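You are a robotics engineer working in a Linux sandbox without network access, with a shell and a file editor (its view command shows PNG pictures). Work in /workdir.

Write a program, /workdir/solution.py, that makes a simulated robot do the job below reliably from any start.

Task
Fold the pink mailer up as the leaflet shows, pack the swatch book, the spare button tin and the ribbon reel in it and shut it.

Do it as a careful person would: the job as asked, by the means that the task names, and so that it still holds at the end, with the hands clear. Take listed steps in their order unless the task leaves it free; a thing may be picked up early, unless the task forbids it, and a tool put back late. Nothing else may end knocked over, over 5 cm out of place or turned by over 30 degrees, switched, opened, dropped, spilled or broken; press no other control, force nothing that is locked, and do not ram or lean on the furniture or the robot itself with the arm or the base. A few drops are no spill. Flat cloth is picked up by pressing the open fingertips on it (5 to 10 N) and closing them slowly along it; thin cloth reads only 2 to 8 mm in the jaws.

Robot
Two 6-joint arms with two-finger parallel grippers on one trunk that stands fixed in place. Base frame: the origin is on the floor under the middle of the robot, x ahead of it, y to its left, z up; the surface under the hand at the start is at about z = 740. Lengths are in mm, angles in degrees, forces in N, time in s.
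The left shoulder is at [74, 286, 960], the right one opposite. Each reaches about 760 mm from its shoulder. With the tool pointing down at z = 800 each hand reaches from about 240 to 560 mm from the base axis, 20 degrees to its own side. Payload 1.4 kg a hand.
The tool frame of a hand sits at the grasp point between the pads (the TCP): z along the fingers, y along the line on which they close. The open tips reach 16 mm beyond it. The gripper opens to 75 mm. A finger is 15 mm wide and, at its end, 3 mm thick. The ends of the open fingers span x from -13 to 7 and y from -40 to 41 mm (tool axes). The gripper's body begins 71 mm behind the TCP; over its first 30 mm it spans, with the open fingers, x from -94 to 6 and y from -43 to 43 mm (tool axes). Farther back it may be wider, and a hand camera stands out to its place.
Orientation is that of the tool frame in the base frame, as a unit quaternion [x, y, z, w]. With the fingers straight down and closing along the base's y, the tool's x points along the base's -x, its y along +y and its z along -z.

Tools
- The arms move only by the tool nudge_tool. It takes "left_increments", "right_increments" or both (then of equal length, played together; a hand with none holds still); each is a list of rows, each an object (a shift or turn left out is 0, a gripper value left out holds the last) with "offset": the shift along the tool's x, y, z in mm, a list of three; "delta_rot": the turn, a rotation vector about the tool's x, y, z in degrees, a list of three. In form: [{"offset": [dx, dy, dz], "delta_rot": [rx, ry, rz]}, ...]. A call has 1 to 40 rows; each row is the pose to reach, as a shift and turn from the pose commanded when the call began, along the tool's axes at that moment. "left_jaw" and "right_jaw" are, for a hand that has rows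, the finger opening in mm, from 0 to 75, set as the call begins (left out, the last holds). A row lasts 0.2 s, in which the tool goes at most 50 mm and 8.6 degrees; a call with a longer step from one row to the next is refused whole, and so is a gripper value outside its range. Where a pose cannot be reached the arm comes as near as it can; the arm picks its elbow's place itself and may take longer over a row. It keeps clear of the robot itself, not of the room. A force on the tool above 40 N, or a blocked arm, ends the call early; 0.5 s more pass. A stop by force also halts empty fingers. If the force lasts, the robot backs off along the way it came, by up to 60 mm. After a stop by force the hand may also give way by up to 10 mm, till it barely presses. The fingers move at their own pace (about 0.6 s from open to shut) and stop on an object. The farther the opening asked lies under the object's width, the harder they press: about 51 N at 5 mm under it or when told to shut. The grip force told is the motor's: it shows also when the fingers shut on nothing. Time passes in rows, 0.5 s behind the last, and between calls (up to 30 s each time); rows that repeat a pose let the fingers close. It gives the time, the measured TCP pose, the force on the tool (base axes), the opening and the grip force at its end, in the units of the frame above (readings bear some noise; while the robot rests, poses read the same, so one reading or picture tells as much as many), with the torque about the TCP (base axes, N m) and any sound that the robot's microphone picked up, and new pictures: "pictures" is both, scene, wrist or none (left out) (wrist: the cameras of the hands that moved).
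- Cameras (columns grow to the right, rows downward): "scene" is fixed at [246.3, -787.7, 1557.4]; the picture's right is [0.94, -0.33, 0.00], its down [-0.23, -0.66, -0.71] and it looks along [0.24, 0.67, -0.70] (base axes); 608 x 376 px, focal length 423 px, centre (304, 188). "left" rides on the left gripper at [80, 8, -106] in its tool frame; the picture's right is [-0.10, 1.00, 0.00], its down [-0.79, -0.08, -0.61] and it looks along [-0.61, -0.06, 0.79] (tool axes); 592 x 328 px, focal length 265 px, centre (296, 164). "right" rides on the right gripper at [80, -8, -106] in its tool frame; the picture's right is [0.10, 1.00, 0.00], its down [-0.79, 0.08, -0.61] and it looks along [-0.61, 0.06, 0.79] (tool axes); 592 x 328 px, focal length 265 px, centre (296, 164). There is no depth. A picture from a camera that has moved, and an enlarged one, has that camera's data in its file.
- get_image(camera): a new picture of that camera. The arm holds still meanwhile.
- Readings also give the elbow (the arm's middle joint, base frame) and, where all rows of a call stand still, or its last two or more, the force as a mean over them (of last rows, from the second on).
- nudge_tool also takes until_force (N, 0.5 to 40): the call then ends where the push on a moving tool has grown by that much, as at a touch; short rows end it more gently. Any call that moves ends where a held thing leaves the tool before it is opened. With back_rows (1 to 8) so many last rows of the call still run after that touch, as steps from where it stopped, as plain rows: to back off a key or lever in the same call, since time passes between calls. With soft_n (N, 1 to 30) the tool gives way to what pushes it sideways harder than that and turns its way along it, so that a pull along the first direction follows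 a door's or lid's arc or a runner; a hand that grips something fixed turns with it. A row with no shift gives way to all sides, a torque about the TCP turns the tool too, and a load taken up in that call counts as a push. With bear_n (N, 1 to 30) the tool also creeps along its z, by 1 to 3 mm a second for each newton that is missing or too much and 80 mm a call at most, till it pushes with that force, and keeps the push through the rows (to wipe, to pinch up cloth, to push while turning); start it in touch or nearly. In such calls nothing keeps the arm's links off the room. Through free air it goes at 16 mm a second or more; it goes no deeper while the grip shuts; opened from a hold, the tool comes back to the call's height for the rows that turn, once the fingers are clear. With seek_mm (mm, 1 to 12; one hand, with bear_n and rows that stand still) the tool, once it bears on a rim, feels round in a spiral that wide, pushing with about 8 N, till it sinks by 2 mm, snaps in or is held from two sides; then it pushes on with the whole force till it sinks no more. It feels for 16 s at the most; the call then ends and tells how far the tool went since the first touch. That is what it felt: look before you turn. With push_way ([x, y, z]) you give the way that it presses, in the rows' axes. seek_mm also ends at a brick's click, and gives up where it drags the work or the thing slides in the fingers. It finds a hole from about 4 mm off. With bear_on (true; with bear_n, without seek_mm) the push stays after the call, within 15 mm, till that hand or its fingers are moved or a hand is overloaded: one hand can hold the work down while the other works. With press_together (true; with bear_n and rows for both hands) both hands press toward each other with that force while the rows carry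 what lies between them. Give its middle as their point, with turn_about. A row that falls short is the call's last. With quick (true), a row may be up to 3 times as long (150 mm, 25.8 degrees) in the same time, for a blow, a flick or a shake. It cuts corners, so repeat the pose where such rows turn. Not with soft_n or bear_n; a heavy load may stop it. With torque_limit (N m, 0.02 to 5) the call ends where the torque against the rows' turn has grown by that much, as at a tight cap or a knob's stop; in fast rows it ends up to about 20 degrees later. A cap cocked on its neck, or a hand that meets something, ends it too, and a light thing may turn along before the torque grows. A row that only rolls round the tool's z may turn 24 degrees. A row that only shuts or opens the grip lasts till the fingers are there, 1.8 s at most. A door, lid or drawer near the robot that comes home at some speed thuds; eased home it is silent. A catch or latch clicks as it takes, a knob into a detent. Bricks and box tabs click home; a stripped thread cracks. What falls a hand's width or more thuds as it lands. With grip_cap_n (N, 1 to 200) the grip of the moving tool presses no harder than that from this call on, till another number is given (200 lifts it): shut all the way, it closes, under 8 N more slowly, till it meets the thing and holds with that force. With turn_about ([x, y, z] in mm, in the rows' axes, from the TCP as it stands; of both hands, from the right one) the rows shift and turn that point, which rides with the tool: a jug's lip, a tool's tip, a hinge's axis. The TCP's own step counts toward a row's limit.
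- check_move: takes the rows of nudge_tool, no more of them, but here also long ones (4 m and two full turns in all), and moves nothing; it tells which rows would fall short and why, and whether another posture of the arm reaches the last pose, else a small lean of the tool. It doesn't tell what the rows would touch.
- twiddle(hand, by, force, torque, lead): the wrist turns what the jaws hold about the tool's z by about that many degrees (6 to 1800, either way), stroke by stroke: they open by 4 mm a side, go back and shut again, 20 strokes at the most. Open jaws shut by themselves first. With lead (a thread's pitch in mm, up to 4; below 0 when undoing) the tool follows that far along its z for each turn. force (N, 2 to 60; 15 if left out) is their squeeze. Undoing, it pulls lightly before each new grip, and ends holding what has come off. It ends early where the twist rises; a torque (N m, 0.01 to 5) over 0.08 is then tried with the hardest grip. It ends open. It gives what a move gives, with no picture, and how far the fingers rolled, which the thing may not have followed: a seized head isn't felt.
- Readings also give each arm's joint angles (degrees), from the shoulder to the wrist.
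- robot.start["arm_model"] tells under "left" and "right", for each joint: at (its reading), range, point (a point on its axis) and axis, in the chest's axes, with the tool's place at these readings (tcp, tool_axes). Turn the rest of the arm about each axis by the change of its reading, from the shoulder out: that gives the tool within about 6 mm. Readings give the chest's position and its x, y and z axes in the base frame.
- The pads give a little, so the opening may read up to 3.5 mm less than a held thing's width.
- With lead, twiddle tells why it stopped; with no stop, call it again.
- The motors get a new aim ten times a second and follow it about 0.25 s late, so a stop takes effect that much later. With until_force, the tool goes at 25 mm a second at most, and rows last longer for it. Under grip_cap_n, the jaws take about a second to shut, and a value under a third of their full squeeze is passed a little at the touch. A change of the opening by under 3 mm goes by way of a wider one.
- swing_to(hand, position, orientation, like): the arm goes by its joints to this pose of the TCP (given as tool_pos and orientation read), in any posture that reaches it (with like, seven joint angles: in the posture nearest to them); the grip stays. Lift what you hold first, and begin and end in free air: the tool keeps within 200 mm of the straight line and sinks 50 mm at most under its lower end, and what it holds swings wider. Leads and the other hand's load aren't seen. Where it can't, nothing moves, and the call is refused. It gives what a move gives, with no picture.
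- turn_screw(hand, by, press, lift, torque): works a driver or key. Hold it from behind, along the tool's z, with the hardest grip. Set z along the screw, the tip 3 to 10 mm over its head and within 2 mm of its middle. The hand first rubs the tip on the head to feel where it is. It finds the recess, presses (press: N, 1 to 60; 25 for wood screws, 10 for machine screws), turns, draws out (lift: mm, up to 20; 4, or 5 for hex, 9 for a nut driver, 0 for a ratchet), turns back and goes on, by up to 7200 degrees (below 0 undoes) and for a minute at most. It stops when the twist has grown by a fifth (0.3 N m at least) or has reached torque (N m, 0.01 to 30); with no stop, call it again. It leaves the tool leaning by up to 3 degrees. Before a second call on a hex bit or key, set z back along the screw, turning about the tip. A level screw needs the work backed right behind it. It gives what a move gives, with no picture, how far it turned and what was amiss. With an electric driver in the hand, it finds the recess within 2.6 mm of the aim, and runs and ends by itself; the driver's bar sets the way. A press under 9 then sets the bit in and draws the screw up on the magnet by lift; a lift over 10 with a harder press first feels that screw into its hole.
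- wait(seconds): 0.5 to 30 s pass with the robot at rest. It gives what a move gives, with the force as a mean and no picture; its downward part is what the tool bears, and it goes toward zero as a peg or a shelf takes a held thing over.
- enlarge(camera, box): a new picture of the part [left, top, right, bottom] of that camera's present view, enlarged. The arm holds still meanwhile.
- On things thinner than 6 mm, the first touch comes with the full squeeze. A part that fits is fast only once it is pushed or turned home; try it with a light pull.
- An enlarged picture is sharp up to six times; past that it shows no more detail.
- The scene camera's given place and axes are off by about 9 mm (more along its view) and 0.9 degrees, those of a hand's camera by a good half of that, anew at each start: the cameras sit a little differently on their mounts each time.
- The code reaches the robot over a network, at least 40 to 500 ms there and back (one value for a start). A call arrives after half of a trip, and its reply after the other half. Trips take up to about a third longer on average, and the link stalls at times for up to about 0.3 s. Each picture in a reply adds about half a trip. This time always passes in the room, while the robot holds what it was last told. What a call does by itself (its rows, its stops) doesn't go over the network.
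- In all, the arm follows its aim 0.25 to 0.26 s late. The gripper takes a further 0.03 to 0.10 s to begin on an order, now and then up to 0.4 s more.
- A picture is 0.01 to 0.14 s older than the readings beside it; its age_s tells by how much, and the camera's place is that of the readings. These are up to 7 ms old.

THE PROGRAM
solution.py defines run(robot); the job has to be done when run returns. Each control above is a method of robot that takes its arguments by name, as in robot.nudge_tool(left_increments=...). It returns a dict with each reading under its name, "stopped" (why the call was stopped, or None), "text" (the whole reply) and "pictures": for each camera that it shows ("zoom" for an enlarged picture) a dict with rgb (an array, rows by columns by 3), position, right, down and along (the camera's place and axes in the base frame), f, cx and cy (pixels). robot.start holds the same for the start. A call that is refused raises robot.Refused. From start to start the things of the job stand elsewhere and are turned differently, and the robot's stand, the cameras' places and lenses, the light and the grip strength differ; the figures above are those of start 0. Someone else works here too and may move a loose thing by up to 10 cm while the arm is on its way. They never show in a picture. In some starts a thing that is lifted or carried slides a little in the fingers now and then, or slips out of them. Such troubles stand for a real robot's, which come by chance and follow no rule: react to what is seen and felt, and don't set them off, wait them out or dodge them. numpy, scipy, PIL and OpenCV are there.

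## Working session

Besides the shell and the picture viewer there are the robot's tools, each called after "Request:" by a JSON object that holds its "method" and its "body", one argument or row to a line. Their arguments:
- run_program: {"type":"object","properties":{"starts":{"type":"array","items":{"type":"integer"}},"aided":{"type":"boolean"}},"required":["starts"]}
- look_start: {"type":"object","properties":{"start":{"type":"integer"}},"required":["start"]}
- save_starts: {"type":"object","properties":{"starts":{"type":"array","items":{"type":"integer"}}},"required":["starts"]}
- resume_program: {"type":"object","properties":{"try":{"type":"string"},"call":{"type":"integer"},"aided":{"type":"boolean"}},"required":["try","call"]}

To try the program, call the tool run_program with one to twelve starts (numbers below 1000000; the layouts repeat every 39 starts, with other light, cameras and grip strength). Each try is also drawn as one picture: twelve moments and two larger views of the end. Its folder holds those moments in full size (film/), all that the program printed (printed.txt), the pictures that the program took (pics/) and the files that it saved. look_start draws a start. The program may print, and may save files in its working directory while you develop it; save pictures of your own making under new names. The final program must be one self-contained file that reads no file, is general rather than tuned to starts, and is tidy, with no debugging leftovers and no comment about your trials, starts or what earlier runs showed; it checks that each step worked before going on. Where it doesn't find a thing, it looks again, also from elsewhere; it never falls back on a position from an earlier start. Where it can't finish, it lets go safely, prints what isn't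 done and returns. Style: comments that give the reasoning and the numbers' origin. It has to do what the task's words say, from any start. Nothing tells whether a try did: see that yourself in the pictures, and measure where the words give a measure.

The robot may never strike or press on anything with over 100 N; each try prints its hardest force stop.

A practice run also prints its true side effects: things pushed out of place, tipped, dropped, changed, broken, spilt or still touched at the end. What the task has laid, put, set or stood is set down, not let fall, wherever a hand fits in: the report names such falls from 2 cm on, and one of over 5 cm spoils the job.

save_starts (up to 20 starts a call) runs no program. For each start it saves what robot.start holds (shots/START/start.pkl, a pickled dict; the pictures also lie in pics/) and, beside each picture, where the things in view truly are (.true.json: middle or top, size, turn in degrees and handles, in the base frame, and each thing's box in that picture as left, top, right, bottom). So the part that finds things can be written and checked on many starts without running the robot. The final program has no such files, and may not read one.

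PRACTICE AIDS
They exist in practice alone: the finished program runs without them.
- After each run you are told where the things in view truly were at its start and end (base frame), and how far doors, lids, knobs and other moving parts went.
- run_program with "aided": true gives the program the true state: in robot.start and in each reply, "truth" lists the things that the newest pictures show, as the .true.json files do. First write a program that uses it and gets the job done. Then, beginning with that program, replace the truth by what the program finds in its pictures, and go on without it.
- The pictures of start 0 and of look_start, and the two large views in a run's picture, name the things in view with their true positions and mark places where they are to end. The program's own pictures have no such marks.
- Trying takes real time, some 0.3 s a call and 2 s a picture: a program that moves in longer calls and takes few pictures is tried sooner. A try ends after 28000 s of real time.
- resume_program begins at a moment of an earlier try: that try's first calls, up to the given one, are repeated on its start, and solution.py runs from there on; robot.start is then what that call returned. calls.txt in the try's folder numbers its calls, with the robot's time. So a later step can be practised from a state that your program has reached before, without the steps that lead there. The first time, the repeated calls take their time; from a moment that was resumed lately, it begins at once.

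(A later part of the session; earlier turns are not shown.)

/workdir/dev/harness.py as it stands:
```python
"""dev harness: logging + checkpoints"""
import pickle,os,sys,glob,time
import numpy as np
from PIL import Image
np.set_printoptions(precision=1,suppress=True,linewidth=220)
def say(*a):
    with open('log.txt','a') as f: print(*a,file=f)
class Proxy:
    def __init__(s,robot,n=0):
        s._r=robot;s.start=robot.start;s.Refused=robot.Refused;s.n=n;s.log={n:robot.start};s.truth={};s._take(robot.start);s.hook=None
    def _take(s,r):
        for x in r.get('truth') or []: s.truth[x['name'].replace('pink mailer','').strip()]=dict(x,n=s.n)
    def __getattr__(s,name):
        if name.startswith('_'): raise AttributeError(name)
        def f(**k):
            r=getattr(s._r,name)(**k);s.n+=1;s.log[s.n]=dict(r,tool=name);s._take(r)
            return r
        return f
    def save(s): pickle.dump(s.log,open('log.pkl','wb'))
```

```bash
cd /workdir; cat src/a_geom.py src/b_arm.py src/c_motion.py
```

```text
import math
import re

import cv2
import numpy as np
from scipy.spatial.transform import Rotation

# ---------------------------------------------------------------- geometry helpers

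EX, EY, EZ = np.eye(3)


def rot(vector):
    """Rotation matrix of a rotation vector in degrees."""
    return cv2.Rodrigues(np.radians(np.asarray(vector, float)))[0]


def rotvec(matrix):
    return np.degrees(Rotation.from_matrix(matrix[:3, :3]).as_rotvec())


def pose(matrix=None, origin=(0, 0, 0)):
    out = np.eye(4)
    if matrix is not None:
        out[:3, :3] = matrix
    out[:3, 3] = origin
    return out


def inverse(frame):
    return pose(frame[:3, :3].T, -frame[:3, :3].T @ frame[:3, 3])


def apply(frame, points):
    return np.asarray(points, float) @ frame[:3, :3].T + frame[:3, 3]


def shifted(frame, shift):
    return pose(frame[:3, :3], frame[:3, 3] + shift)


def turn_about(point, vector):
    matrix = rot(vector)
    return pose(matrix, point - matrix @ point)


def unit(vector):
    vector = np.asarray(vector, float)
    return vector / np.linalg.norm(vector, axis=-1, keepdims=True)


def wrap(angle):
    return (angle + 180) % 360 - 180


def sind(angle):
    return math.sin(math.radians(angle))


def cosd(angle):
    return math.cos(math.radians(angle))


def between(first, second, share):
    step = rotvec(first[:3, :3].T @ second[:3, :3])
    return pose(first[:3, :3] @ rot(share * step), first[:3, 3] + share * (second[:3, 3] - first[:3, 3]))


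def distance(first, second):
    """How far two poses lie apart: (mm, degrees)."""
    return (np.linalg.norm(first[:3, 3] - second[:3, 3]),
            np.linalg.norm(rotvec(first[:3, :3].T @ second[:3, :3])))


class Trouble(Exception):
    """A step did not work and cannot be mended."""


# ---------------------------------------------------------------- arm model

# Link lengths and joint ranges are those of robot.start["arm_model"].
SIDES = {"left": 1, "right": -1}
JOINT_RANGE = np.array([[-148, 173], [-88, 118], [22, 175], [-88, 88], [2, 178], [-118, 118.]])
UPPER_ARM, FOREARM, FOREARM_RISE, WRIST, HAND, HAND_OFFSET = 264, 245, 60, 74, 166.3, 44
TOOL_AT_ZERO = np.array([[0, 0, 1.], [0, 1, 0], [-1, 0, 0]])
DOWN = np.diag([-1., 1, -1])
TIP = 16                                    # the fingertips reach this far beyond the TCP
# Degrees by which friction keeps each joint behind its aim, and the joints' stiffness in N mm a degree.
FRICTION_LAG = np.array([0.25, 0.6, 0.55, 0.35, 0.42, 0.42])
STIFFNESS = np.radians([80e3, 80e3, 80e3, 10e3, 10e3, 10e3])
# One sigma of what is unknown of an arm: joint zeros (deg), camera mount (deg, mm), sag (deg a N m),
# play under gravity (deg), link lengths (mm), stand (deg, mm), play behind the last motion (deg).
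ARM_SIGMA = np.r_[0.7, 0.8, 1.2, 4, 2, 4, [0.5] * 3, [3.5] * 3, 0.07, 0.2, 0.5, 0.8, 0.06, 0.1, 0.15, 0.15,
                  [2] * 3, 0.4, 0.6, 0.2, 12, 6, 3, [0.06] * 6]
PLAY = np.array([0.15, 0.05, 0.02, 0.05, 0.1, 0.1])
# The stand that carries the arms, with the margin that the robot keeps from it (found with check_move).
STAND_X, STAND_Z = 160, 860
OWN_ARM = 80                                # the camera stays this far from the middle of its own shoulder and upper arm
# Balls (tool x, y, z, radius) that cover the camera, the gripper's body and the wrist.
HAND_BALLS = np.array([[87, 0, -115, 24], [-75, 30, -80, 20], [-75, -30, -80, 20], [-15, 30, -80, 20],
                       [-15, -30, -80, 20], [-44, 0, -115, 38], [-44, 0, -166, 48]])


def chain(side, q, stretch=(0, 0, 0)):
    """Tool pose, and a point on and the direction of each joint's axis."""
    foot = np.array([60, 300. * side, 960])
    turned = rot([0, 0, -side * q[0]])
    shoulder = foot + 20 * turned[:, 0]
    across = turned[:, 1]
    elbow = shoulder + turned @ rot([0, q[1], 0]) @ [0, 0, UPPER_ARM + stretch[0]]
    wrist = elbow + turned @ rot([0, q[1] + q[2] - 90, 0]) @ [FOREARM + stretch[1], 0, FOREARM_RISE]
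    pitched = turned @ rot([0, q[1] + q[2] + q[3] - 90, 0])
    knuckle = wrist + (WRIST + stretch[2]) * pitched[:, 0]
    hand = pitched @ rot([0, 0, side * (q[4] - 90)]) @ rot([-side * q[5], 0, 0])
    tool = pose(hand @ TOOL_AT_ZERO, knuckle + hand @ [HAND, 0, -HAND_OFFSET])
    return (tool, np.array([foot, shoulder, elbow, wrist, knuckle, knuckle]),
            np.array([-side * EZ, across, across, across, side * pitched[:, 2], -side * hand[:, 0]]))


def joints_for(side, tool):
    """Joint angles for a tool pose (elbow up), and the room left to the nearest limit (below 0: out of reach)."""
    knuckle = tool[:3, 3] - HAND * tool[:3, 2] - HAND_OFFSET * tool[:3, 0] - [60, 300 * side, 960]
    azimuth = math.atan2(knuckle[1], knuckle[0])
    hand = rot([0, 0, -math.degrees(azimuth)]) @ tool[:3, :3] @ TOOL_AT_ZERO.T
    yaw = math.asin(max(-1, min(1, hand[1, 0])))
    pitch = (math.atan2(-hand[2, 0], hand[0, 0]) + math.pi / 2) % (2 * math.pi) - math.pi / 2
    roll = math.atan2(-hand[1, 2], hand[1, 1])
    out = math.hypot(knuckle[0], knuckle[1]) - 20 - WRIST * math.cos(pitch)
    up = knuckle[2] + WRIST * math.sin(pitch)
    reach, lower = math.hypot(out, up), math.hypot(FOREARM, FOREARM_RISE)
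    bend = math.acos(max(-1, min(1, (reach ** 2 - UPPER_ARM ** 2 - lower ** 2) / (2 * UPPER_ARM * lower))))
    shoulder = math.atan2(out, up) - math.atan2(lower * math.sin(bend), UPPER_ARM + lower * math.cos(bend))
    elbow = bend + math.atan2(FOREARM_RISE, FOREARM)
    q = np.degrees([-side * azimuth, shoulder, elbow, pitch - shoulder - elbow + math.pi / 2,
                    math.pi / 2 + side * yaw, -side * roll])
    room = min((q - JOINT_RANGE[:, 0]).min(), (JOINT_RANGE[:, 1] - q).min())
    return q, room - max(0, reach - UPPER_ARM - lower)


def gravity_torque(side, q):
    """Rough torque of the links' weight on each joint in N m; only its course with the posture matters."""
    tool, at, axes = chain(side, q)
    centres = np.array([(at[1] + at[2]) / 2, (at[2] + at[3]) / 2, (at[3] + at[4]) / 2,
                        at[4] + 20 * tool[:3, 2], at[4] + 80 * tool[:3, 2]])
    weights = 9.81e-3 * np.array([1.5, 1.0, 0.45, 0.4, 0.7])
    levers = np.array([weights[j - 1:] @ (centres[j - 1:] - at[j]) for j in range(1, 5)])
    return axes[1:5, 1] * levers[:, 0] - axes[1:5, 0] * levers[:, 1]


def true_pose(side, q, errors, way=0, load=None):
    """Where the tool really is at the motor angles q, if the arm has these errors (see ARM_SIGMA)."""
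    load = gravity_torque(side, q) if load is None else load
    real = q + errors[:6] + (errors[29:35] - PLAY) * way
    real[1:5] += errors[12:16] * load + errors[16:20] * np.tanh(load / 0.15)
    stand = shifted(turn_about(np.array([60, 300. * side, 960]), errors[23:26]), errors[26:29])
    return stand @ chain(side, real, errors[20:23])[0]


def camera_mount(side, errors):
    """The hand camera (x right, y down, z along) in the tool frame: the stated mount plus its error."""
    along = unit([-0.609, -0.060 * side, 0.791])
    right = unit([-0.098 * side, 0.995, 0])
    stated = pose(np.c_[right, np.cross(along, right), along], [79.6, 7.8 * side, -106])
    return stated @ pose(rot(errors[6:9]), errors[9:12])


def hand_pose(tip, yaw=0, lean=(0, 0), finger=(0, 0)):
    """Tool pose that has the point `finger` (tool x, y) of the fingers' end at `tip`.

    At yaw 0 the camera is on the -x side; lean is the way (x, y) and the angle by which the wrist leans over.
    """
    axes = rot([-lean[1], lean[0], 0]) @ rot([0, 0, yaw]) @ DOWN
    return pose(axes, np.asarray(tip, float) - axes @ [finger[0], finger[1], TIP])


class Arm:
    """One arm: what it was told, what it reads, and the errors that turn readings into true poses."""

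    def __init__(self, name, reading):
        self.name, self.side = name, SIDES[name]
        self.errors = np.zeros(len(ARM_SIGMA))
        self.read(reading)
        self.aim = self.q.copy()            # the joint angles of the commanded pose
        self.goal = self.q.copy()           # the same without the lead that makes up for friction
        self.way = np.zeros(6)              # the way each joint went last
        self.push = np.zeros(3)             # the force with which the fingertips are meant to push
        self.jaw = self.opening

    def read(self, reading):
        stated = pose(Rotation.from_quat(reading[self.name + "_orientation"]).as_matrix(),
                      reading[self.name + "_tool_pos"])
        self.q = joints_for(self.side, stated)[0]
        self.opening = reading[self.name + "_opening"]

    def pose_at(self, q):
        return true_pose(self.side, q, self.errors)

    @property
    def pose(self):
        return true_pose(self.side, self.q, self.errors, self.way)

    @property
    def tip(self):
        return apply(self.pose, [0, 0, TIP])

    @property
    def target(self):
        return self.pose_at(self.goal - self.give(self.goal - self.give(self.goal, self.push), self.push))

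    def solve(self, tool):
        """Motor angles that truly bring the tool to this pose, and their room."""
        stated = tool
        for _ in range(3):
            stated = stated @ inverse(self.pose_at(joints_for(self.side, stated)[0])) @ tool
        return joints_for(self.side, stated)

    def room(self, tool, push=(0, 0, 0)):
        """How much room a pose leaves: degrees to the joints' ends, or half the mm to the robot's own body."""
        q, room = self.solve(tool)
        q = q + self.give(q, push)
        stated, at, _ = chain(self.side, q)
        room = min(room, (q - JOINT_RANGE[:, 0]).min(), (JOINT_RANGE[:, 1] - q).min())
        for frame in (tool, stated):
            balls = np.r_[apply(frame, HAND_BALLS[:, :3]), [at[3]]]
            gaps = np.hypot(np.maximum(balls[:, 0] - STAND_X, 0), np.maximum(balls[:, 2] - STAND_Z, 0))
            room = min(room, (gaps - np.r_[HAND_BALLS[:, 3], 45]).min() / 2)
        own = np.linspace([at[0] - 80 * EZ, at[1]], [at[0], at[2]], 6).reshape(-1, 3)
        return min(room, (np.linalg.norm(own - apply(stated, HAND_BALLS[0, :3]), axis=1).min() - OWN_ARM) / 2)

    def give(self, q, force):
        """By how many degrees the soft joints give when the fingertips push with this force."""
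        tool, at, axes = chain(self.side, q)
        return np.cross(axes, apply(tool, [0, 0, TIP]) - at) @ force / STIFFNESS

    def force_for(self, shift):
        """The force under which the fingertips give by this shift."""
        tool, at, axes = chain(self.side, self.q)
        levers = np.cross(axes, apply(tool, [0, 0, TIP]) - at)
        return np.linalg.solve(np.radians(levers.T / STIFFNESS) @ levers, shift)

    def force(self):
        """The force with which the fingertips push, from how far the joints stand off their aim."""
        tool, at, axes = chain(self.side, self.q)
        levers = np.radians(np.cross(axes, apply(tool, [0, 0, TIP]) - at))
        scale = np.radians(1) * STIFFNESS
        return np.linalg.lstsq(levers / (scale * FRICTION_LAG)[:, None], (self.goal - self.q) / FRICTION_LAG,
                               rcond=None)[0]


# ---------------------------------------------------------------- moving

class Robot:
    """Both arms, moved along paths of true poses."""

    def __init__(self, robot):
        self.robot = robot
        self.arms = {name: Arm(name, robot.start) for name in SIDES}
        self.left, self.right = self.arms["left"], self.arms["right"]
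        self.sounds = []

    def call(self, tool, **arguments):
        reply = getattr(self.robot, tool)(**arguments)
        if "left_tool_pos" in reply:
            for arm in self.arms.values():
                arm.read(reply)
        self.sounds += [str(value) for key, value in reply.items() if key == "heard"]
        return reply

    def line(self, arm, stations, step=25, turn=6, push=(0, 0, 0)):
        """Joint angles for rows along straight lines through these poses, while the push grows to `push`.

        A station is a pose, or a pose with a push of its own.
        """
        rows, last = [], arm.target
        for station in stations:
            goal, force = station if isinstance(station, tuple) else (station, push)
            force = np.asarray(force, float)
            far, angle = distance(last, goal)
            q = arm.solve(goal)[0]
            far += distance(chain(arm.side, q + arm.give(q, force - arm.push))[0], chain(arm.side, q)[0])[0]
            count = max(1, math.ceil(max(far / step, angle / turn) - 1e-3))
            for share in np.arange(1, count + 1) / count:
                q, room = arm.solve(between(last, goal, share))
                if room < 1:
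                    raise Trouble(f"the {arm.name} hand cannot reach {np.round(goal[:3, 3])}")
                rows.append(q + arm.give(q, arm.push + share * (force - arm.push)))
            last, arm.push = goal, force
        return rows

    def play(self, rows, jaws=None, rest=0, **options):
        """Send rows of joint angles, {arm: rows}; each joint is led by its friction lag."""
        jaws = jaws or {}
        rows = {**{arm: [arm.goal] for arm in jaws}, **rows}
        count = max(map(len, rows.values())) + rest
        rows = {arm: path + path[-1:] * (count - len(path)) for arm, path in rows.items()}
        resumed = 0
        while any(rows.values()):
            arguments = dict(options)
            for arm, path in rows.items():
                back, steps = inverse(chain(arm.side, arm.aim)[0]), []
                for q in path[:40]:
                    arm.way = np.clip(arm.way + (q - arm.goal) / 0.15, -1, 1)
                    arm.goal, arm.aim = q, q + FRICTION_LAG * arm.way
                    step = back @ chain(arm.side, arm.aim)[0]
                    steps.append({"offset": step[:3, 3].tolist(), "delta_rot": rotvec(step).tolist()})
                arguments[arm.name + "_increments"] = steps
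                if arm in jaws:
                    arm.jaw = arguments[arm.name + "_jaw"] = float(jaws[arm])
            reply = self.call("nudge_tool", **arguments)
            stop = reply["stopped"] or next((key for key in reply if "out of reach" in key), None)
            if not stop:
                rows = {arm: path[40:] for arm, path in rows.items()}
                continue
            # A stop makes the measured poses of both arms their commanded ones.
            row = re.search(r"row (\d+)", stop)
            done = int(row.group(1)) - 1 if row else 0
            rows = {arm: rows[arm][min(done, len(rows[arm]) - 1):] if arm in rows else [arm.goal]
                    for arm in self.arms.values()}
            for arm in rows:
                arm.aim, arm.goal, arm.way = arm.q.copy(), arm.q.copy(), np.zeros(6)
            resumed += 1
            if "held thing left" not in stop or resumed > 4:
                for arm in rows:
                    arm.push = np.zeros(3)
                raise Trouble("a move ended early: " + stop)
            # Card that snaps away from the fingers reads as a lost hold: go on, the caller checks what it holds.
            count = max(map(len, rows.values()))
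            rows = {arm: list(np.linspace(arm.q, path[0], 5)[1:]) + path + path[-1:] * (count - len(path))
                    for arm, path in rows.items()}

    def move(self, arm, *stations, step=25, turn=6, jaw=None, rest=0, push=(0, 0, 0), **options):
        self.play({arm: self.line(arm, stations, step, turn, push)}, None if jaw is None else {arm: jaw}, rest, **options)

    def grip(self, arm, jaw, **options):
        self.play({}, {arm: jaw}, rest=3, **options)

    def swing(self, arm, goal, **options):
        q, room = arm.solve(goal)
        if room < 1:
            raise Trouble(f"the {arm.name} hand cannot reach {np.round(goal[:3, 3])}")
        far = distance(arm.target, goal)
        count = int(max(np.abs(q - arm.goal).max() / 4.5, far[0] / 30, far[1] / 6)) + 1
        self.play({arm: [arm.goal + (q - arm.goal) * (k + 1) / count for k in range(count)]}, **options)

    def press_on(self, arm, goal, limit, slack=1.5, tries=3):
        """Push harder, up to `limit` N, until the soft arm has really brought the fingertips to this pose."""
        for _ in range(tries):
            short = apply(goal, [0, 0, TIP]) - arm.tip
            if np.linalg.norm(short) < slack:
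                return True
            push = arm.push + arm.force_for(short)
            self.move(arm, goal, step=5, push=push * min(1, limit / np.linalg.norm(push)))
        return np.linalg.norm(apply(goal, [0, 0, TIP]) - arm.tip) < slack

    def rise(self, arm, height):
        """Straight up, or as near to that as the arm reaches, till the fingertips are this high over the table."""
        target = arm.target
        up = max(0, TABLE + height - apply(target, [0, 0, TIP])[2])
        home = unit(([60, 300 * arm.side, 0] - target[:3, 3]) * [1, 1, 0])
        goals = [shifted(target, up * (EZ + slope * home)) for slope in (0, 0.2, 0.5, 1)]
        self.move(arm, next((goal for goal in goals if arm.room(goal) > 2), goals[-1]))

    def park(self, arm):
        self.swing(arm, hand_pose([330, 400 * arm.side, 930], -35 * arm.side))
```

```bash
cd /workdir; cat src/f_ops.py
```

```text
# ---------------------------------------------------------------- handling the card

FLIP_Y = np.diag([1., -1, 1, 1])
FLIP_X = np.diag([-1., 1, 1, 1])


class Place:
    """A frame in which hand poses and forces are written. It may be mirrored, for the other side or hand."""

    def __init__(self, frame):
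        self.frame = frame
        self.flip = FLIP_Y if np.linalg.det(frame) < 0 else np.eye(4)

    def __call__(self, tip, yaw=0, lean=(0, 0), finger=(0, 0)):
        """As hand_pose, but at yaw 0 the camera is on the -y side."""
        return self.frame @ hand_pose(tip, yaw + 90, lean, finger) @ self.flip

    def turned(self, tip, axes, finger):
        axes = axes @ rot([0, 0, 90]) @ DOWN
        return self.frame @ pose(axes, np.asarray(tip, float) - axes @ [*finger, TIP]) @ self.flip

    def force(self, *force):
        return self.frame[:3, :3] @ np.array(force, float)

    def tip(self, arm, finger=(0, 0)):
        return apply(inverse(self.frame) @ arm.pose @ self.flip, [*finger, TIP])


def point_on(name, angles, out, along, off):
    """A point `out` from a panel's hinge, at `along` on it, and `off` the card to the inside."""
    panel = PANELS[name]
    flat = panel.pivot + out * np.cross(EZ, panel.axis) + along * np.abs(panel.axis) + off * EZ
    return apply(panel_frames(angles)[name], flat)


def normal_of(name, angles):
    return panel_frames(angles)[name][:3, 2]


class Folder(Robot):
    def hold(self, arm, at, spot, yaw, lean, force=14):
        """Press the card to the table with the shut fingers."""
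        self.move(arm, at((*spot, 10), yaw, lean), jaw=0)
        self.move(arm, at((*spot, 1.5), yaw, lean), step=7, push=(0, 0, -force))

    def let_up(self, arm, height=20):
        """Take the push off before moving on, or the fingers would drag the card along."""
        self.move(arm, shifted(arm.target, 8 * EZ), step=10)
        self.move(arm, shifted(arm.target, (height - 8) * EZ))

    def scoop(self, arm, at):
        """Work the outer finger under a flat flap. `at` has its origin on the edge, x pointing away from the card."""
        def hand(x, z, axes):
            return at.turned((x, 0, z), axes, (-6.5, -35))

        upright = rot([0, 6, 0])
        self.move(arm, hand(8, 20, upright), jaw=70)
        self.move(arm, hand(6, -1, upright), step=5, push=at.force(0, 0, -1.5))
        self.move(arm, (hand(-1, -1, upright), at.force(-3, 0, -1)), (hand(-1, 18, upright), at.force(-3, 0, 0.7)),
                  (hand(-1, 1, upright), at.force(-3, 0, 0)), step=3.5)
        corner = rot([0, 5, 0]) @ rot([-1, 0, 0]) @ rot([0, 0, 4])
        self.move(arm, hand(4, 2, upright), (hand(4, -1, corner), at.force(0, 0, -1.5)), step=5)
        self.move(arm, hand(-1, -1, corner), step=4, push=at.force(-4, 0, -1))
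        spun = rot([18, 0, 0]) @ corner
        turned = rot([0, 0, -14]) @ spun
        laid = rot([0, 37, 0]) @ turned
        self.move(arm, *(hand(-1, 14, axes) for axes in (corner, spun, turned, laid)), step=4, turn=4,
                  push=at.force(-4, 0, 0.7))
        self.move(arm, hand(-17, 14, laid), step=5, push=at.force(-1, 0, 0.5))

    def edge(self, arm, x, y, facing):
        """The place for scooping at this point of the outline; the left hand works as the right one's mirror."""
        return Place(self.box @ pose(rot([0, 0, facing]), (x, y, 0)) @ (FLIP_Y if arm is self.left else np.eye(4)))

    def raise_back(self):
        at, left, right = Place(self.box), self.left, self.right
        self.swing(right, at((0, -25, 70), -90, (0, -55)))
        self.hold(right, at, (0, -25), -90, (0, -55), 20)
        edge = self.edge(left, -20, 305.6, 90)
        self.swing(left, edge.turned((8, 0, 80), rot([0, 6, 0]), (-6.5, -35)))
        self.scoop(left, edge)
        self.see((0, 150, 30), 300)

        def arc(angle, out=228):
            return at(point_on("back", {"back": angle}, out, -20, -1.5), -90,
                      (np.interp(angle, [5, 30], [-10, -25]), np.interp(angle, [5, 30], [42, 30])), (0, 35))

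        self.move(left, *((arc(angle), 1.2 * at.force(*normal_of("back", {"back": angle})))
                          for angle in range(10, 131, 10)), step=14)
        self.see((0, 50, 100), 300)
        self.move(left, *(arc(angle) for angle in range(120, 59, -10)), arc(50, 240), arc(48, 275), step=20)
        self.see((0, 100, 100), 300)

    def crease_back(self):
        at, left, right = Place(self.box), self.left, self.right
        self.let_up(right, 12)
        self.hold(right, at, (0, -50), -90, (0, -55))

        def nose(angle, out, lean, force=0):
            angles = {"back": angle}
            return (at(point_on("back", angles, out, 0, -4), -90, (np.interp(out, [80, 220], [-12, -28]), lean)),
                    force * at.force(*normal_of("back", angles)))

        self.move(left, nose(45, 265, 38), jaw=0)
        self.move(left, nose(45, 215, 42), nose(70, 205, 42), nose(85, 160, 42, 0.4), nose(95, 110, 38, 1),
                  nose(110, 70, 30, 2), nose(125, 60, 22, 3), nose(137, 60, 15, 3), step=12)
        self.see((0, 0, 60), 300)
        last = nose(147, 60, 15, 8)
        self.move(left, last, step=4)
        self.see((0, 0, 60), 300)
        self.press_on(left, last[0], 14)
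        self.see((0, 0, 60), 300)
        self.move(left, nose(125, 62, 22), nose(100, 70, 35), nose(70, 85, 52), step=12)
        self.see((0, 0, 60), 300)

    def on_lid(self, angle, out=225):
        return Place(self.box)(point_on("back", {"back": angle}, out, -20, 4), -90, (-30, 5))

    def tilt_up(self):
        at, left, right = Place(self.box), self.left, self.right
        self.let_up(right)
        self.move(right, at((40, -150, 60), -90, (0, -50)))
        self.move(left, at((-20, 150, 200), -90, (-30, 30)), self.on_lid(68, 285), self.on_lid(100, 285), self.on_lid(100))
        self.move(left, *(self.on_lid(angle) for angle in (90, 80, 70, 60, 52, 46)), step=14)
        self.see((0, 0, 60), 300)

    def raise_front(self):
        left, right = self.left, self.right

        def hand(angle, tilt=0, out=50):
            frame = turn_about(PANELS["back"].pivot, (-tilt, 0, 0))
            tip = point_on("front", {"front": angle}, out, 22 + (50 - out) / 2, 0)
            return Place(self.box).turned(apply(frame, tip),
                                          rot([90 - angle - tilt, 0, 0]) @ rot([0, -25, 0]) @ rot([0, 0, -90]), (0, 0))

        self.move(right, hand(10, 20, 95), jaw=75)
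        self.move(right, hand(10, 20), step=12)
        self.grip(right, 0)
        self.see((0, 0, 60), 300)
        self.move(left, self.on_lid(60), self.on_lid(70, 285))
        self.move(right, hand(25, 10), hand(45, 1), step=8, turn=4)
        self.box = box_pose(395, 90, -5)
        self.move(right, hand(60, 1), step=10)
        self.move(right, *(hand(angle) for angle in range(75, 106, 15)), turn=5, push=(0, 0, -3))
        self.see((0, 0, 60), 300)
        self.move(right, *(hand(angle) for angle in (90, 70, 52)))
        self.grip(right, 30)
        self.move(right, hand(52, 0, 100))
        self.see((0, 0, 60), 300)

    def crease_front(self):
        at, left, right = Place(self.box), self.left, self.right

        def nose(angle, force=0, out=56):
            angles = {"front": angle}
            return (at(point_on("front", angles, out, -30, -4), -90, (0, -50)),
                    force * at.force(*normal_of("front", angles)))

        self.move(right, nose(30, 0, 100), jaw=0)
        self.move(left, self.on_lid(95, 280), at((-55, 20, 110), -90, (-10, 0)))
        self.hold(left, at, (-55, 30), -90, (-10, 0), 18)
        self.see((0, 0, 60), 300)
        self.move(right, nose(30), nose(45), nose(60, 1), nose(80, 2), nose(95, 3), step=8)
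        self.see((0, -50, 30))
        self.move(right, nose(110, 3), nose(125, 3), nose(137, 3), step=8)
        self.see((0, -50, 30))
        self.move(right, nose(158, 13, 54), step=4)
        self.see((0, -50, 30))
        self.move(right, nose(125), nose(100), nose(70, 0, 70), step=12)
        self.see((0, -50, 30))

    def side(self, arm):
        """The mailer's frame, mirrored for the left hand so that +x is always the hand's own side."""
        return Place(self.box @ (FLIP_X if arm is self.left else np.eye(4)))

    def handle(self, arm, up=0):
        return self.side(arm)((48, -56.5, 50 + up), 90, (33, 0))

    def take_handle(self, arm):
        self.move(arm, self.handle(arm, 45), jaw=45)
        self.move(arm, self.handle(arm), step=10)
        self.grip(arm, 0)
        arm.anchor = self.handle(arm)

    def bring_round(self):
        at, left, right = Place(self.box), self.left, self.right
        self.move(right, at((-30, -160, 90), -90, (0, -40)))
        self.park(right)
        self.let_up(left, 90)
        self.take_handle(left)
        for place in ((385, 150, -20), (370, 185, -45), (375, 150, -70), (380, 70, -90), (378, 0, -90)):
            self.box = box_pose(*place)
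            self.move(left, self.handle(left, 1), step=15, turn=4)
        left.anchor = self.handle(left)
        self.press_handle(left)
        self.look()

    def fold_back_ear(self, arm):
        at = self.side(arm)

        def nose(angle, force=0, out=34):
            angles = {"back": 87, "back ear R": angle}
            return (at(point_on("back ear R", angles, out, 76, -4), -22, (46, np.interp(angle, [0, 80], [-15, -25]))),
                    force * at.force(*normal_of("back ear R", angles)))

        self.swing(arm, at((190, 40, 90), -22, (46, -15)))
        self.move(arm, at((170, 88, 24), -22, (46, -15)), jaw=0)
        self.move(arm, at((125, 90, 20), -22, (46, -15)), step=12)
        self.move(arm, nose(0, 1), nose(20, 2.5), nose(40, 2.5), nose(60, 2.5), nose(80, 2.5), nose(95, 2.5), step=7)
        self.move(arm, nose(70), nose(45), at((175, 40, 50), -22, (46, -20)), at((200, 0, 70), 35, (46, -20)), step=14)

        def shove(angle, force=0, out=41):
            angles = {"back": np.interp(angle, [60, 175], [80, 58]), "back ear R": angle}
            return (at(point_on("back ear R", angles, out, 84, -5), 90, (46, -22)),
                    force * at.force(*normal_of("back ear R", angles)))

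        self.move(arm, at((175, 45, 50), 90, (46, -22)), shove(25, 0, 48), step=14)
        self.move(arm, shove(50), shove(70, 1), *(shove(angle, 2.2) for angle in (90, 110, 130, 150)), shove(175, 2.5), step=7)
        self.see((90, 0, 30), 150)
        self.move(arm, *(shove(angle) for angle in (150, 120, 90, 60)), at((165, 10, 60), 90, (40, -10)), step=12)

    def fold_front_ear(self, arm):
        at = self.side(arm)

        def nose(angle, force=0, out=38):
            angles = {"front": 90, "front ear R": angle}
            return (at(point_on("front ear R", angles, out, -98.5, -4), 95, (32, 12)),
                    force * at.force(*normal_of("front ear R", angles)))

        self.move(arm, at((175, -60, 70), 95, (32, 12)), at((165, -85, 50), 95, (32, 12)), nose(-30, 0, 45))
        self.move(arm, nose(0, 1), *(nose(angle, 2) for angle in range(20, 161, 20)), step=7)
        self.see((90, 0, 30), 150)
        self.move(arm, *(nose(angle) for angle in (130, 100, 60)), at((160, -30, 90), 95, (32, 12)), step=12)

    def draw_lid(self, arm):
        at = self.side(arm)

        def hook(angle, x, force=0):
            angles = {"back": angle}
            return (at(point_on("back", angles, 135, x, -4), -60, (50, -5)), force * at.force(*normal_of("back", angles)))

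        self.move(arm, at((185, -20, 100), 0, (40, 0)), hook(80, 175), hook(57, 170), hook(57, 125))
        self.move(arm, hook(75, 125), hook(95, 125, 0.5), step=12)
        self.see((90, 0, 30), 150)
        self.move(arm, hook(78, 125), hook(76, 175), step=8)
        self.see((90, 0, 30), 150)

    def under_flap(self, arm, outer, top, out, lean, jaw=0, force=0):
        at, angles = self.side(arm), {"outer R": outer, "top R": top}
        return (at(point_on("top R", angles, out, -22, -2), 0, (lean, -18), (0, jaw / 2 + 2)),
                force * at.force(*normal_of("top R", angles)))

    def start_side(self, arm):
        at, other = self.side(arm), self.left if arm is self.right else self.right
        self.move(arm, at((230, -20, 80), 0, (50, 0)), at((275, -28, 12), 0, (52, -8)), jaw=0)
        self.move(other, other.anchor, shifted(other.anchor, 32 * EZ), step=8)
        self.move(arm, at((226, -28, 8), 0, (52, -8)), step=10)
        self.move(other, other.anchor, step=8)
        self.press_handle(other)
        self.move(arm, *(self.under_flap(arm, angle, 0, 58, 50, 0, 1.3) for angle in (15, 30, 45, 55)), step=10)
        self.see((90, 0, 30), 200)
        self.move(arm, *(self.under_flap(arm, angle, 0, out, 50) for angle, out in ((35, 58), (20, 62), (15, 105))), step=14)
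        self.move(arm, at((270, -35, 130), 0, (45, 0)))
        self.see((90, 0, 30), 200)

    def roll_side(self, arm):
        at = self.side(arm)

        def nose(*values):
            return self.under_flap(arm, *values)

        self.move(arm, at((270, -35, 130), 0, (45, 0)), nose(12, 0, 105, 50), nose(12, 0, 58, 50), jaw=0)
        self.move(arm, *(nose(angle, 0, 58, 50, 0, 1) for angle in (30, 45, 60)), step=10)
        self.move(arm, nose(60, 0, 58, 45, 52, 1), jaw=52, step=12)
        self.move(arm, nose(75, 0, 56, 40, 52, 1), nose(90, 5, 54, 35, 52, 1.5), step=10)
        self.see((90, 0, 30), 200)
        self.move(arm, nose(90, 25, 52, 28, 52, 3), nose(90, 50, 50, 18, 52, 3), step=8)
        self.see((90, 0, 30), 200)
        self.move(arm, nose(90, 75, 46, 6, 52, 3), nose(90, 95, 45, 0, 52, 3), step=8)
        self.see((90, 0, 30), 200)
        self.roll_down(arm)

    def roll_down(self, arm):
        at = self.side(arm)

        def fork(x, z, jaw, force=0):
            return at((x, -22, z), 0, (0, -18), (0, -jaw / 2)), (0, 0, -force)

        self.move(arm, fork(97, 62, 52, 3), fork(95, 54, 52, 3), step=6)
        for jaw, z, force in ((42, 48, 3), (33, 43, 3), (24, 40, 3), (15, 38, 3)):
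            self.move(arm, fork(95, z, jaw, force), jaw=jaw, step=6)
            self.see((90, 0, 30), 200)
        self.sounds.clear()
        for jaw in (8.8, 8.3, 9.4, 8.0):
            self.move(arm, fork(95, 40, jaw), jaw=jaw, rest=2)
            for z, force in ((34, 3), (26, 6), (20, 9)):
                self.move(arm, fork(95, z, jaw, force), step=4)
                if self.clicks() >= 2:
                    break
            self.see((90, 0, 30), 200)
            self.move(arm, shifted(arm.pose, 2 * EZ), step=6)
            self.grip(arm, 24 if self.clicks() >= 2 else 13)
            if self.clicks() >= 2:
                break
            self.move(arm, fork(97, 42, 13), step=8)
        self.move(arm, fork(102, 105, 24))
        self.see((90, 0, 30), 200)

    def clicks(self):
        return " ".join(self.sounds).count("click")

    def press_handle(self, arm):
        self.move(arm, arm.anchor, push=(0, 0, -12), step=7)

    def swap_hold(self, arm):
        other = self.left if arm is self.right else self.right
        self.move(arm, self.side(arm)((110, -70, 130), 90, (33, 0)))
        self.take_handle(arm)
        self.move(other, other.anchor, step=7)
        self.grip(other, 45)
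        self.move(other, self.handle(other, 45), self.side(other)((130, -70, 130), 70, (35, 0)))
        self.press_handle(arm)
        self.look()

    def fold_sides(self):
        left, right = self.left, self.right
        self.fold_back_ear(right)
        self.fold_front_ear(right)
        self.swap_hold(right)
        self.ckpt("swap1")
        self.fold_back_ear(left)
        self.fold_front_ear(left)
        self.start_side(left)
        self.look()
        self.draw_lid(left)
        self.roll_side(left)
        self.swap_hold(left)
        self.ckpt("swap2")
        self.start_side(right)
        self.look()
        self.roll_side(right)
        self.ckpt("tray")
```

```bash
cd /workdir; cat src/g_items.py; cat dev/exp.py; cat dev/dry.py; cat solution.py
```

```text
# ---------------------------------------------------------------- the three things

class Thing:
    def __init__(self, name, hand, length, width):
        self.name, self.hand, self.length, self.width = name, hand, length, width
        self.round = length == width
        self.place = None                   # its frame on the table, x along its length

    def gap(self, points):
        """How far these points lie outside its outline, seen from above."""
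        local = np.abs(apply(inverse(self.place), points)[:, :2])
        if self.round:
            return np.hypot(*local.T) - self.width / 2
        return np.hypot(*np.maximum(local - [self.length / 2, self.width / 2], 0).T)


def lying(x, y, yaw=0, z=TABLE):
    return pose(rot([0, 0, yaw]), [x, y, z])


def grasp_of(yaw, lean):
    """The hand in a thing's frame. It leans to its camera's side only, so that both fingertips stay level."""
    return hand_pose((0, 0, 3 + lean / 10), yaw, (-lean * cosd(yaw), -lean * sind(yaw)))


class Packer(Folder):
    def choose_grasp(self, arm, thing):
        others = [other for other in self.things if other is not thing and other.place is not None]
        prints = np.array([[x, y * (thing.width / 2 + 9), TIP] for x in (-20, -7, 6) for y in (-1, 1)])

        def merit(choice):
            hand = thing.place @ grasp_of(*choice)
            free = min([other.gap(apply(hand, prints)).min() for other in others] + [15])
            room = min(arm.room(hand), arm.room(shifted(hand, 35 * EZ)), 12)
            return min(free, room * 2) + 0.3 * (free + room) - choice[1] / 5

        return max(((yaw, lean) for yaw in range(0, 360, 15 if thing.round else 180) for lean in (0, 12, 24, 36)),
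                   key=merit)

    def take(self, thing):
        arm = self.arms[thing.hand]
        for _ in range(6):
            self.find_thing(arm, thing)
            grasp = grasp_of(*self.choose_grasp(arm, thing))
            seen = thing.place
            self.swing(arm, shifted(seen @ grasp, 60 * EZ))
            self.move(arm, shifted(seen @ grasp, 26 * EZ), jaw=thing.width + 18)
            if not self.see_thing(arm, thing) or distance(seen, thing.place)[0] > 8:
                self.rise(arm, 60)
                continue
            hand = thing.place @ grasp
            self.move(arm, shifted(hand, 22 * EZ), hand, step=6)
            if arm.pose[2, 3] < hand[2, 3] + 5:
                self.grip(arm, 0, grip_cap_n=25)
                if abs(arm.opening - thing.width + 1) < 4:
                    return arm, grasp
                self.move(arm, shifted(hand, 3 * EZ), jaw=75)
            self.rise(arm, 60)
        raise Trouble(f"the {thing.name} could not be picked up")

    def set_aside(self, thing, x, y):
        arm, grasp = self.take(thing)
        yaw = max(range(0, 360, 15), key=lambda yaw: min(arm.room(lying(x, y, yaw) @ grasp), 15)
                  - distance(lying(x, y, yaw), thing.place)[1] / 50)
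        goal = lying(x, y, yaw)
        self.move(arm, shifted(thing.place @ grasp, 24 * EZ), step=10)
        self.move(arm, shifted(goal @ grasp, 24 * EZ))
        self.move(arm, goal @ grasp, step=7)
        self.grip(arm, thing.width + 18, grip_cap_n=200)
        self.rise(arm, 60)
        thing.place = goal
from core import *
import core,harness,pickle,os
from harness import say
class DB(Packer):
    """dev robot: logs every move"""
    def play(s,rows,jaws=None,rest=0,**o):
        try: return Robot.play(s,rows,jaws,rest,**o)
        finally:
            r=s.robot.log[s.robot.n]
            for a in set(rows)|set(jaws or {}):
                Mi=inverse(s.box) if getattr(s,"box",None) is not None else np.eye(4)
                f=lambda v,n=0:','.join(f'{x:.{n}f}' for x in v)
                say(f"[{s.robot.n}] {a.name[0]} {f(apply(Mi,a.tip))} off {f(Mi[:3,:3]@(a.tip-apply(a.target,[0,0,TIP])))} F {f(Mi[:3,:3]@a.force(),1)} o{a.opening:.0f}",(r['stopped'] or '')[:60],*[v for k,v in r.items() if k=='heard'])
    def W(s,tip,yaw=0,lean=(0,0),finger=(0,0)):
        """hand pose in the mailer frame (yaw 0: camera to the front)"""
        return s.M@hand_pose(tip,yaw+90,lean,finger)
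    def F(s,*f): return s.M[:3,:3]@np.array(f,float)
    def see(s,p=(0,0,30),w=230,*cams):
        c=s.scene;d=apply(s.box,p)-c['position'];z=d@c['along']
        u=c['cx']+c['f']*(d@c['right'])/z;v=c['cy']+c['f']*(d@c['down'])/z;k=w*c['f']/z
        s.call('enlarge',camera='scene',box=[int(x) for x in(max(0,u-k),max(0,v-k*.62),min(608,u+k),min(376,v+k*.62))]);n0=s.robot.n
        for cam in cams: s.call('get_image',camera=cam)
        T=s.robot.truth
        m=T['']
        A={k.replace('right ','R').replace('left ','L').replace(' wall','').replace('wall ','').replace(' ear','E').replace('lid ','').replace(' flap',''):round(v['now']) for k,v in T.items() if 'now' in v and v['n']>=n0};old=getattr(s,'oldA',{});s.oldA={**old,**A}
        say(f'   SEE {n0}: box',*[int(x) for x in m['centre']],m['yaw'],m['tilt'],*[f'{k}={v}' for k,v in A.items() if abs(v-old.get(k,0))>0])
    def zoom(s,arm,p,w=50):
        u=apply(inverse(camera_mount(arm.side,arm.errors)),p);u=u[:2]/u[2]*264.8+[296,164]
        return s.call('enlarge',camera=arm.name,box=[int(u[0]-w),int(u[1]-w*.55),int(u[0]+w),int(u[1]+w*.55)])
    def peek(s,arm,p,w=60):
        s.zoom(arm,apply(inverse(arm.pose),apply(s.box,p)),w)
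    def look(s): s.see();s.trueM()
    def trueM(s):
        T=s.robot.truth;n=T['']['n']
        LOC={'right outer wall':(93.2,0),'left outer wall':(-93.2,0),'front wall':(0,-56.5),'back wall':(0,56.5)}
        a=[0j];b=[complex(*T['']['centre'][:2])];ys=[]
        for k,v in LOC.items():
            if k in T and T[k]['n']==n: a.append(complex(*v));b.append(complex(*T[k]['pivot'][:2]))
        a=np.array(a);b=np.array(b);r=np.vdot(a-a.mean(),b-b.mean())+1e4*np.exp(1j*np.radians(T['']['yaw']));r/=abs(r);c=b.mean()-r*a.mean()
        s.M=box_pose(c.real,c.imag,np.degrees(np.angle(r)));s.box=s.M;return s.M
    def true_things(s):
        if not hasattr(s,'things'): s.things=[Thing('swatch book','left',85,52),Thing('spare button tin','right',46,46),Thing('ribbon reel','right',48,48)]
        for t in s.things:
            v=s.robot.truth.get(t.name)
            if v: t.place=lying(*v['centre'][:2],0 if t.round else v['yaw'])
    def find_thing(s,arm,thing): s.true_things()
    def see_thing(s,arm,thing): s.call('get_image',camera=arm.name);s.true_things();return True
    def ckpt(s,name):
        r=s.robot;s.robot=None;pickle.dump((r.n,s,r.truth),open(f'ck_{name}.pkl','wb'));s.robot=r;say('CKPT',name,r.n);print('CKPT',name,r.n)
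def begin(robot,ck=None):
    if ck is None:
        B=DB(harness.Proxy(robot));B.scene={k:v for k,v in robot.start['pictures']['scene'].items() if k!='rgb'};return B
    import glob
    n,B,tr=pickle.load(open(sorted(glob.glob(f'/workdir/runs/{ck[0]:03d}_*/ck_{ck[1]}.pkl'))[-1],'rb'));B.robot=harness.Proxy(robot,n);B.robot.truth=tr;B.left=B.arms['left'];B.right=B.arms['right']
    for a in B.arms.values(): a.push=getattr(a,'push',np.zeros(3))
    return B

def main(go,ck):
    def run(robot):
        B=begin(robot,ck);B.box=getattr(B,"box",getattr(B,"M",None))
        try: go(B)
        except Trouble as e: say('TROUBLE',e);print('TROUBLE',e);B.see()
        finally: B.robot.save()
    return run
"""kinematic dry run: reach, stand, leaflet, table, hand-hand"""
from plan import *
import core,sys
Top=[c for c in vars(core).values() if isinstance(c,type) and issubclass(c,Robot)][-1]
class Dry(Top):
    def __init__(s,box,ang=None):
        s.arms={}
        for n,sd in SIDES.items():
            T=hand_pose([330,400*sd,930],-35*sd);s.arms[n]=Arm(n,{n+'_orientation':Rotation.from_matrix(T[:3,:3]).as_quat(),n+'_tool_pos':T[:3,3],n+'_opening':0})
        s.left,s.right=s.arms['left'],s.arms['right'];s.box=box;s.sounds=[];s.angles=dict(ang or {});s.k=0;s.ims=[];s.state=None;s.rows=0;s.card=False
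    def line(s,arm,stations,step=25,turn=6,push=(0,0,0)):
        out=[];last=arm.target
        for st in stations:
            g=st[0] if isinstance(st,tuple) else st;far,an=distance(last,g);n=max(1,int(max(far/25,an/8))+1)
            for t in np.arange(1,n+1)/n: out.append((between(last,g,t),np.array(st[1] if isinstance(st,tuple) else push,float)))
            last=g
        s.bad=[(arm.room(T,F),apply(inverse(s.box),apply(T,[0,0,TIP])),arm.solve(T)[0]) for T,F in out]
        return [b[2] for b in s.bad]
    def swing(s,arm,goal,**o):
        q=arm.solve(goal)[0];n=int(abs(q-arm.goal).max()/5)+1;s.play({arm:[arm.goal+(q-arm.goal)*(k+1)/n for k in range(n)]},swing=True)
    def play(s,rows,jaws=None,rest=0,swing=False,**o):
        s.k+=1;fr=sys._getframe();
        while fr.f_code.co_name in('play','move','swing','grip','rise','park','hold','press_on'): fr=fr.f_back
        for a,j in (jaws or {}).items(): a.jaw=a.opening=j
        for a,path in rows.items():
            b=s.left if a is s.right else s.right;ot=cKDTree(np.concatenate(list(arm_cloud(b.side,b.q,b.jaw).values())));w={}
            for q in path:
                T=chain(a.side,q)[0];cl=arm_cloud(a.side,q,a.jaw);P=np.concatenate(list(cl.values()));tip=apply(inverse(s.box),apply(T,[0,0,TIP])).round()
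                c={'room':(a.room(T) if swing else 99,8),'other':(ot.query(P[::3],distance_upper_bound=50)[0].min(),20),'leaflet':(room_gap(cl)[1],15),'table':(min(v[:,2].min() for k,v in cl.items() if k[:3] not in('tip','fin'))-TABLE,10)}
                if swing or s.card:
                    for k,v in clear(cl,s.box,s.angles,() if swing else ('',),15).items():
                        if not swing and k[1] not in getattr(s,'only',PANELS): continue
                        if swing or k[0][:3]!='fin' or v<1: c['/'.join(k)]=(v,12 if k[0][:3]!='fin' or swing else 1)
                for k,(v,lim) in c.items():
                    if v<lim and v<w.get(k,(99,))[0]: w[k]=(round(v),tip)
            if not swing and hasattr(s,'bad'):
                m=min(s.bad,key=lambda t:t[0])
                if m[0]<8: w['room']=(round(m[0]),m[1].round(),m[2].round())
                del s.bad
            if w: print(f'{fr.f_code.co_name}:{fr.f_lineno} {a.name[0]}',*[f'{k} {v[0]}@{v[1]}'+(f' q{v[2]}' if len(v)>2 else '') for k,v in sorted(w.items(),key=lambda t:t[1][0])[:4]])
            a.goal=a.aim=a.q=path[-1]
    def press_on(s,*a,**k): return True
    def see(s,*a): pass
    def look(s,*a): pass
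    def clicks(s): return 2
    def ckpt(s,*a): pass
    def snap(s,view=(200,35)): s.ims.append(draw([(a.side,a.q,a.jaw) for a in s.arms.values()],s.box,s.angles,view,size=(310,250),scale=.5,label=str(len(s.ims))))
import sys
sys.path.insert(0,'/workdir/dev')
from exp import *
def go(B):
    right=B.right;left=B.left
    B.fold_back_ear(left);B.fold_front_ear(left);B.start_side(left);B.look();B.draw_lid(left);B.roll_side(left);B.swap_hold(left);B.ckpt("swap2");B.start_side(right);B.look();B.roll_side(right);B.ckpt("tray")
run=main(go,(56,'swap1'))
```

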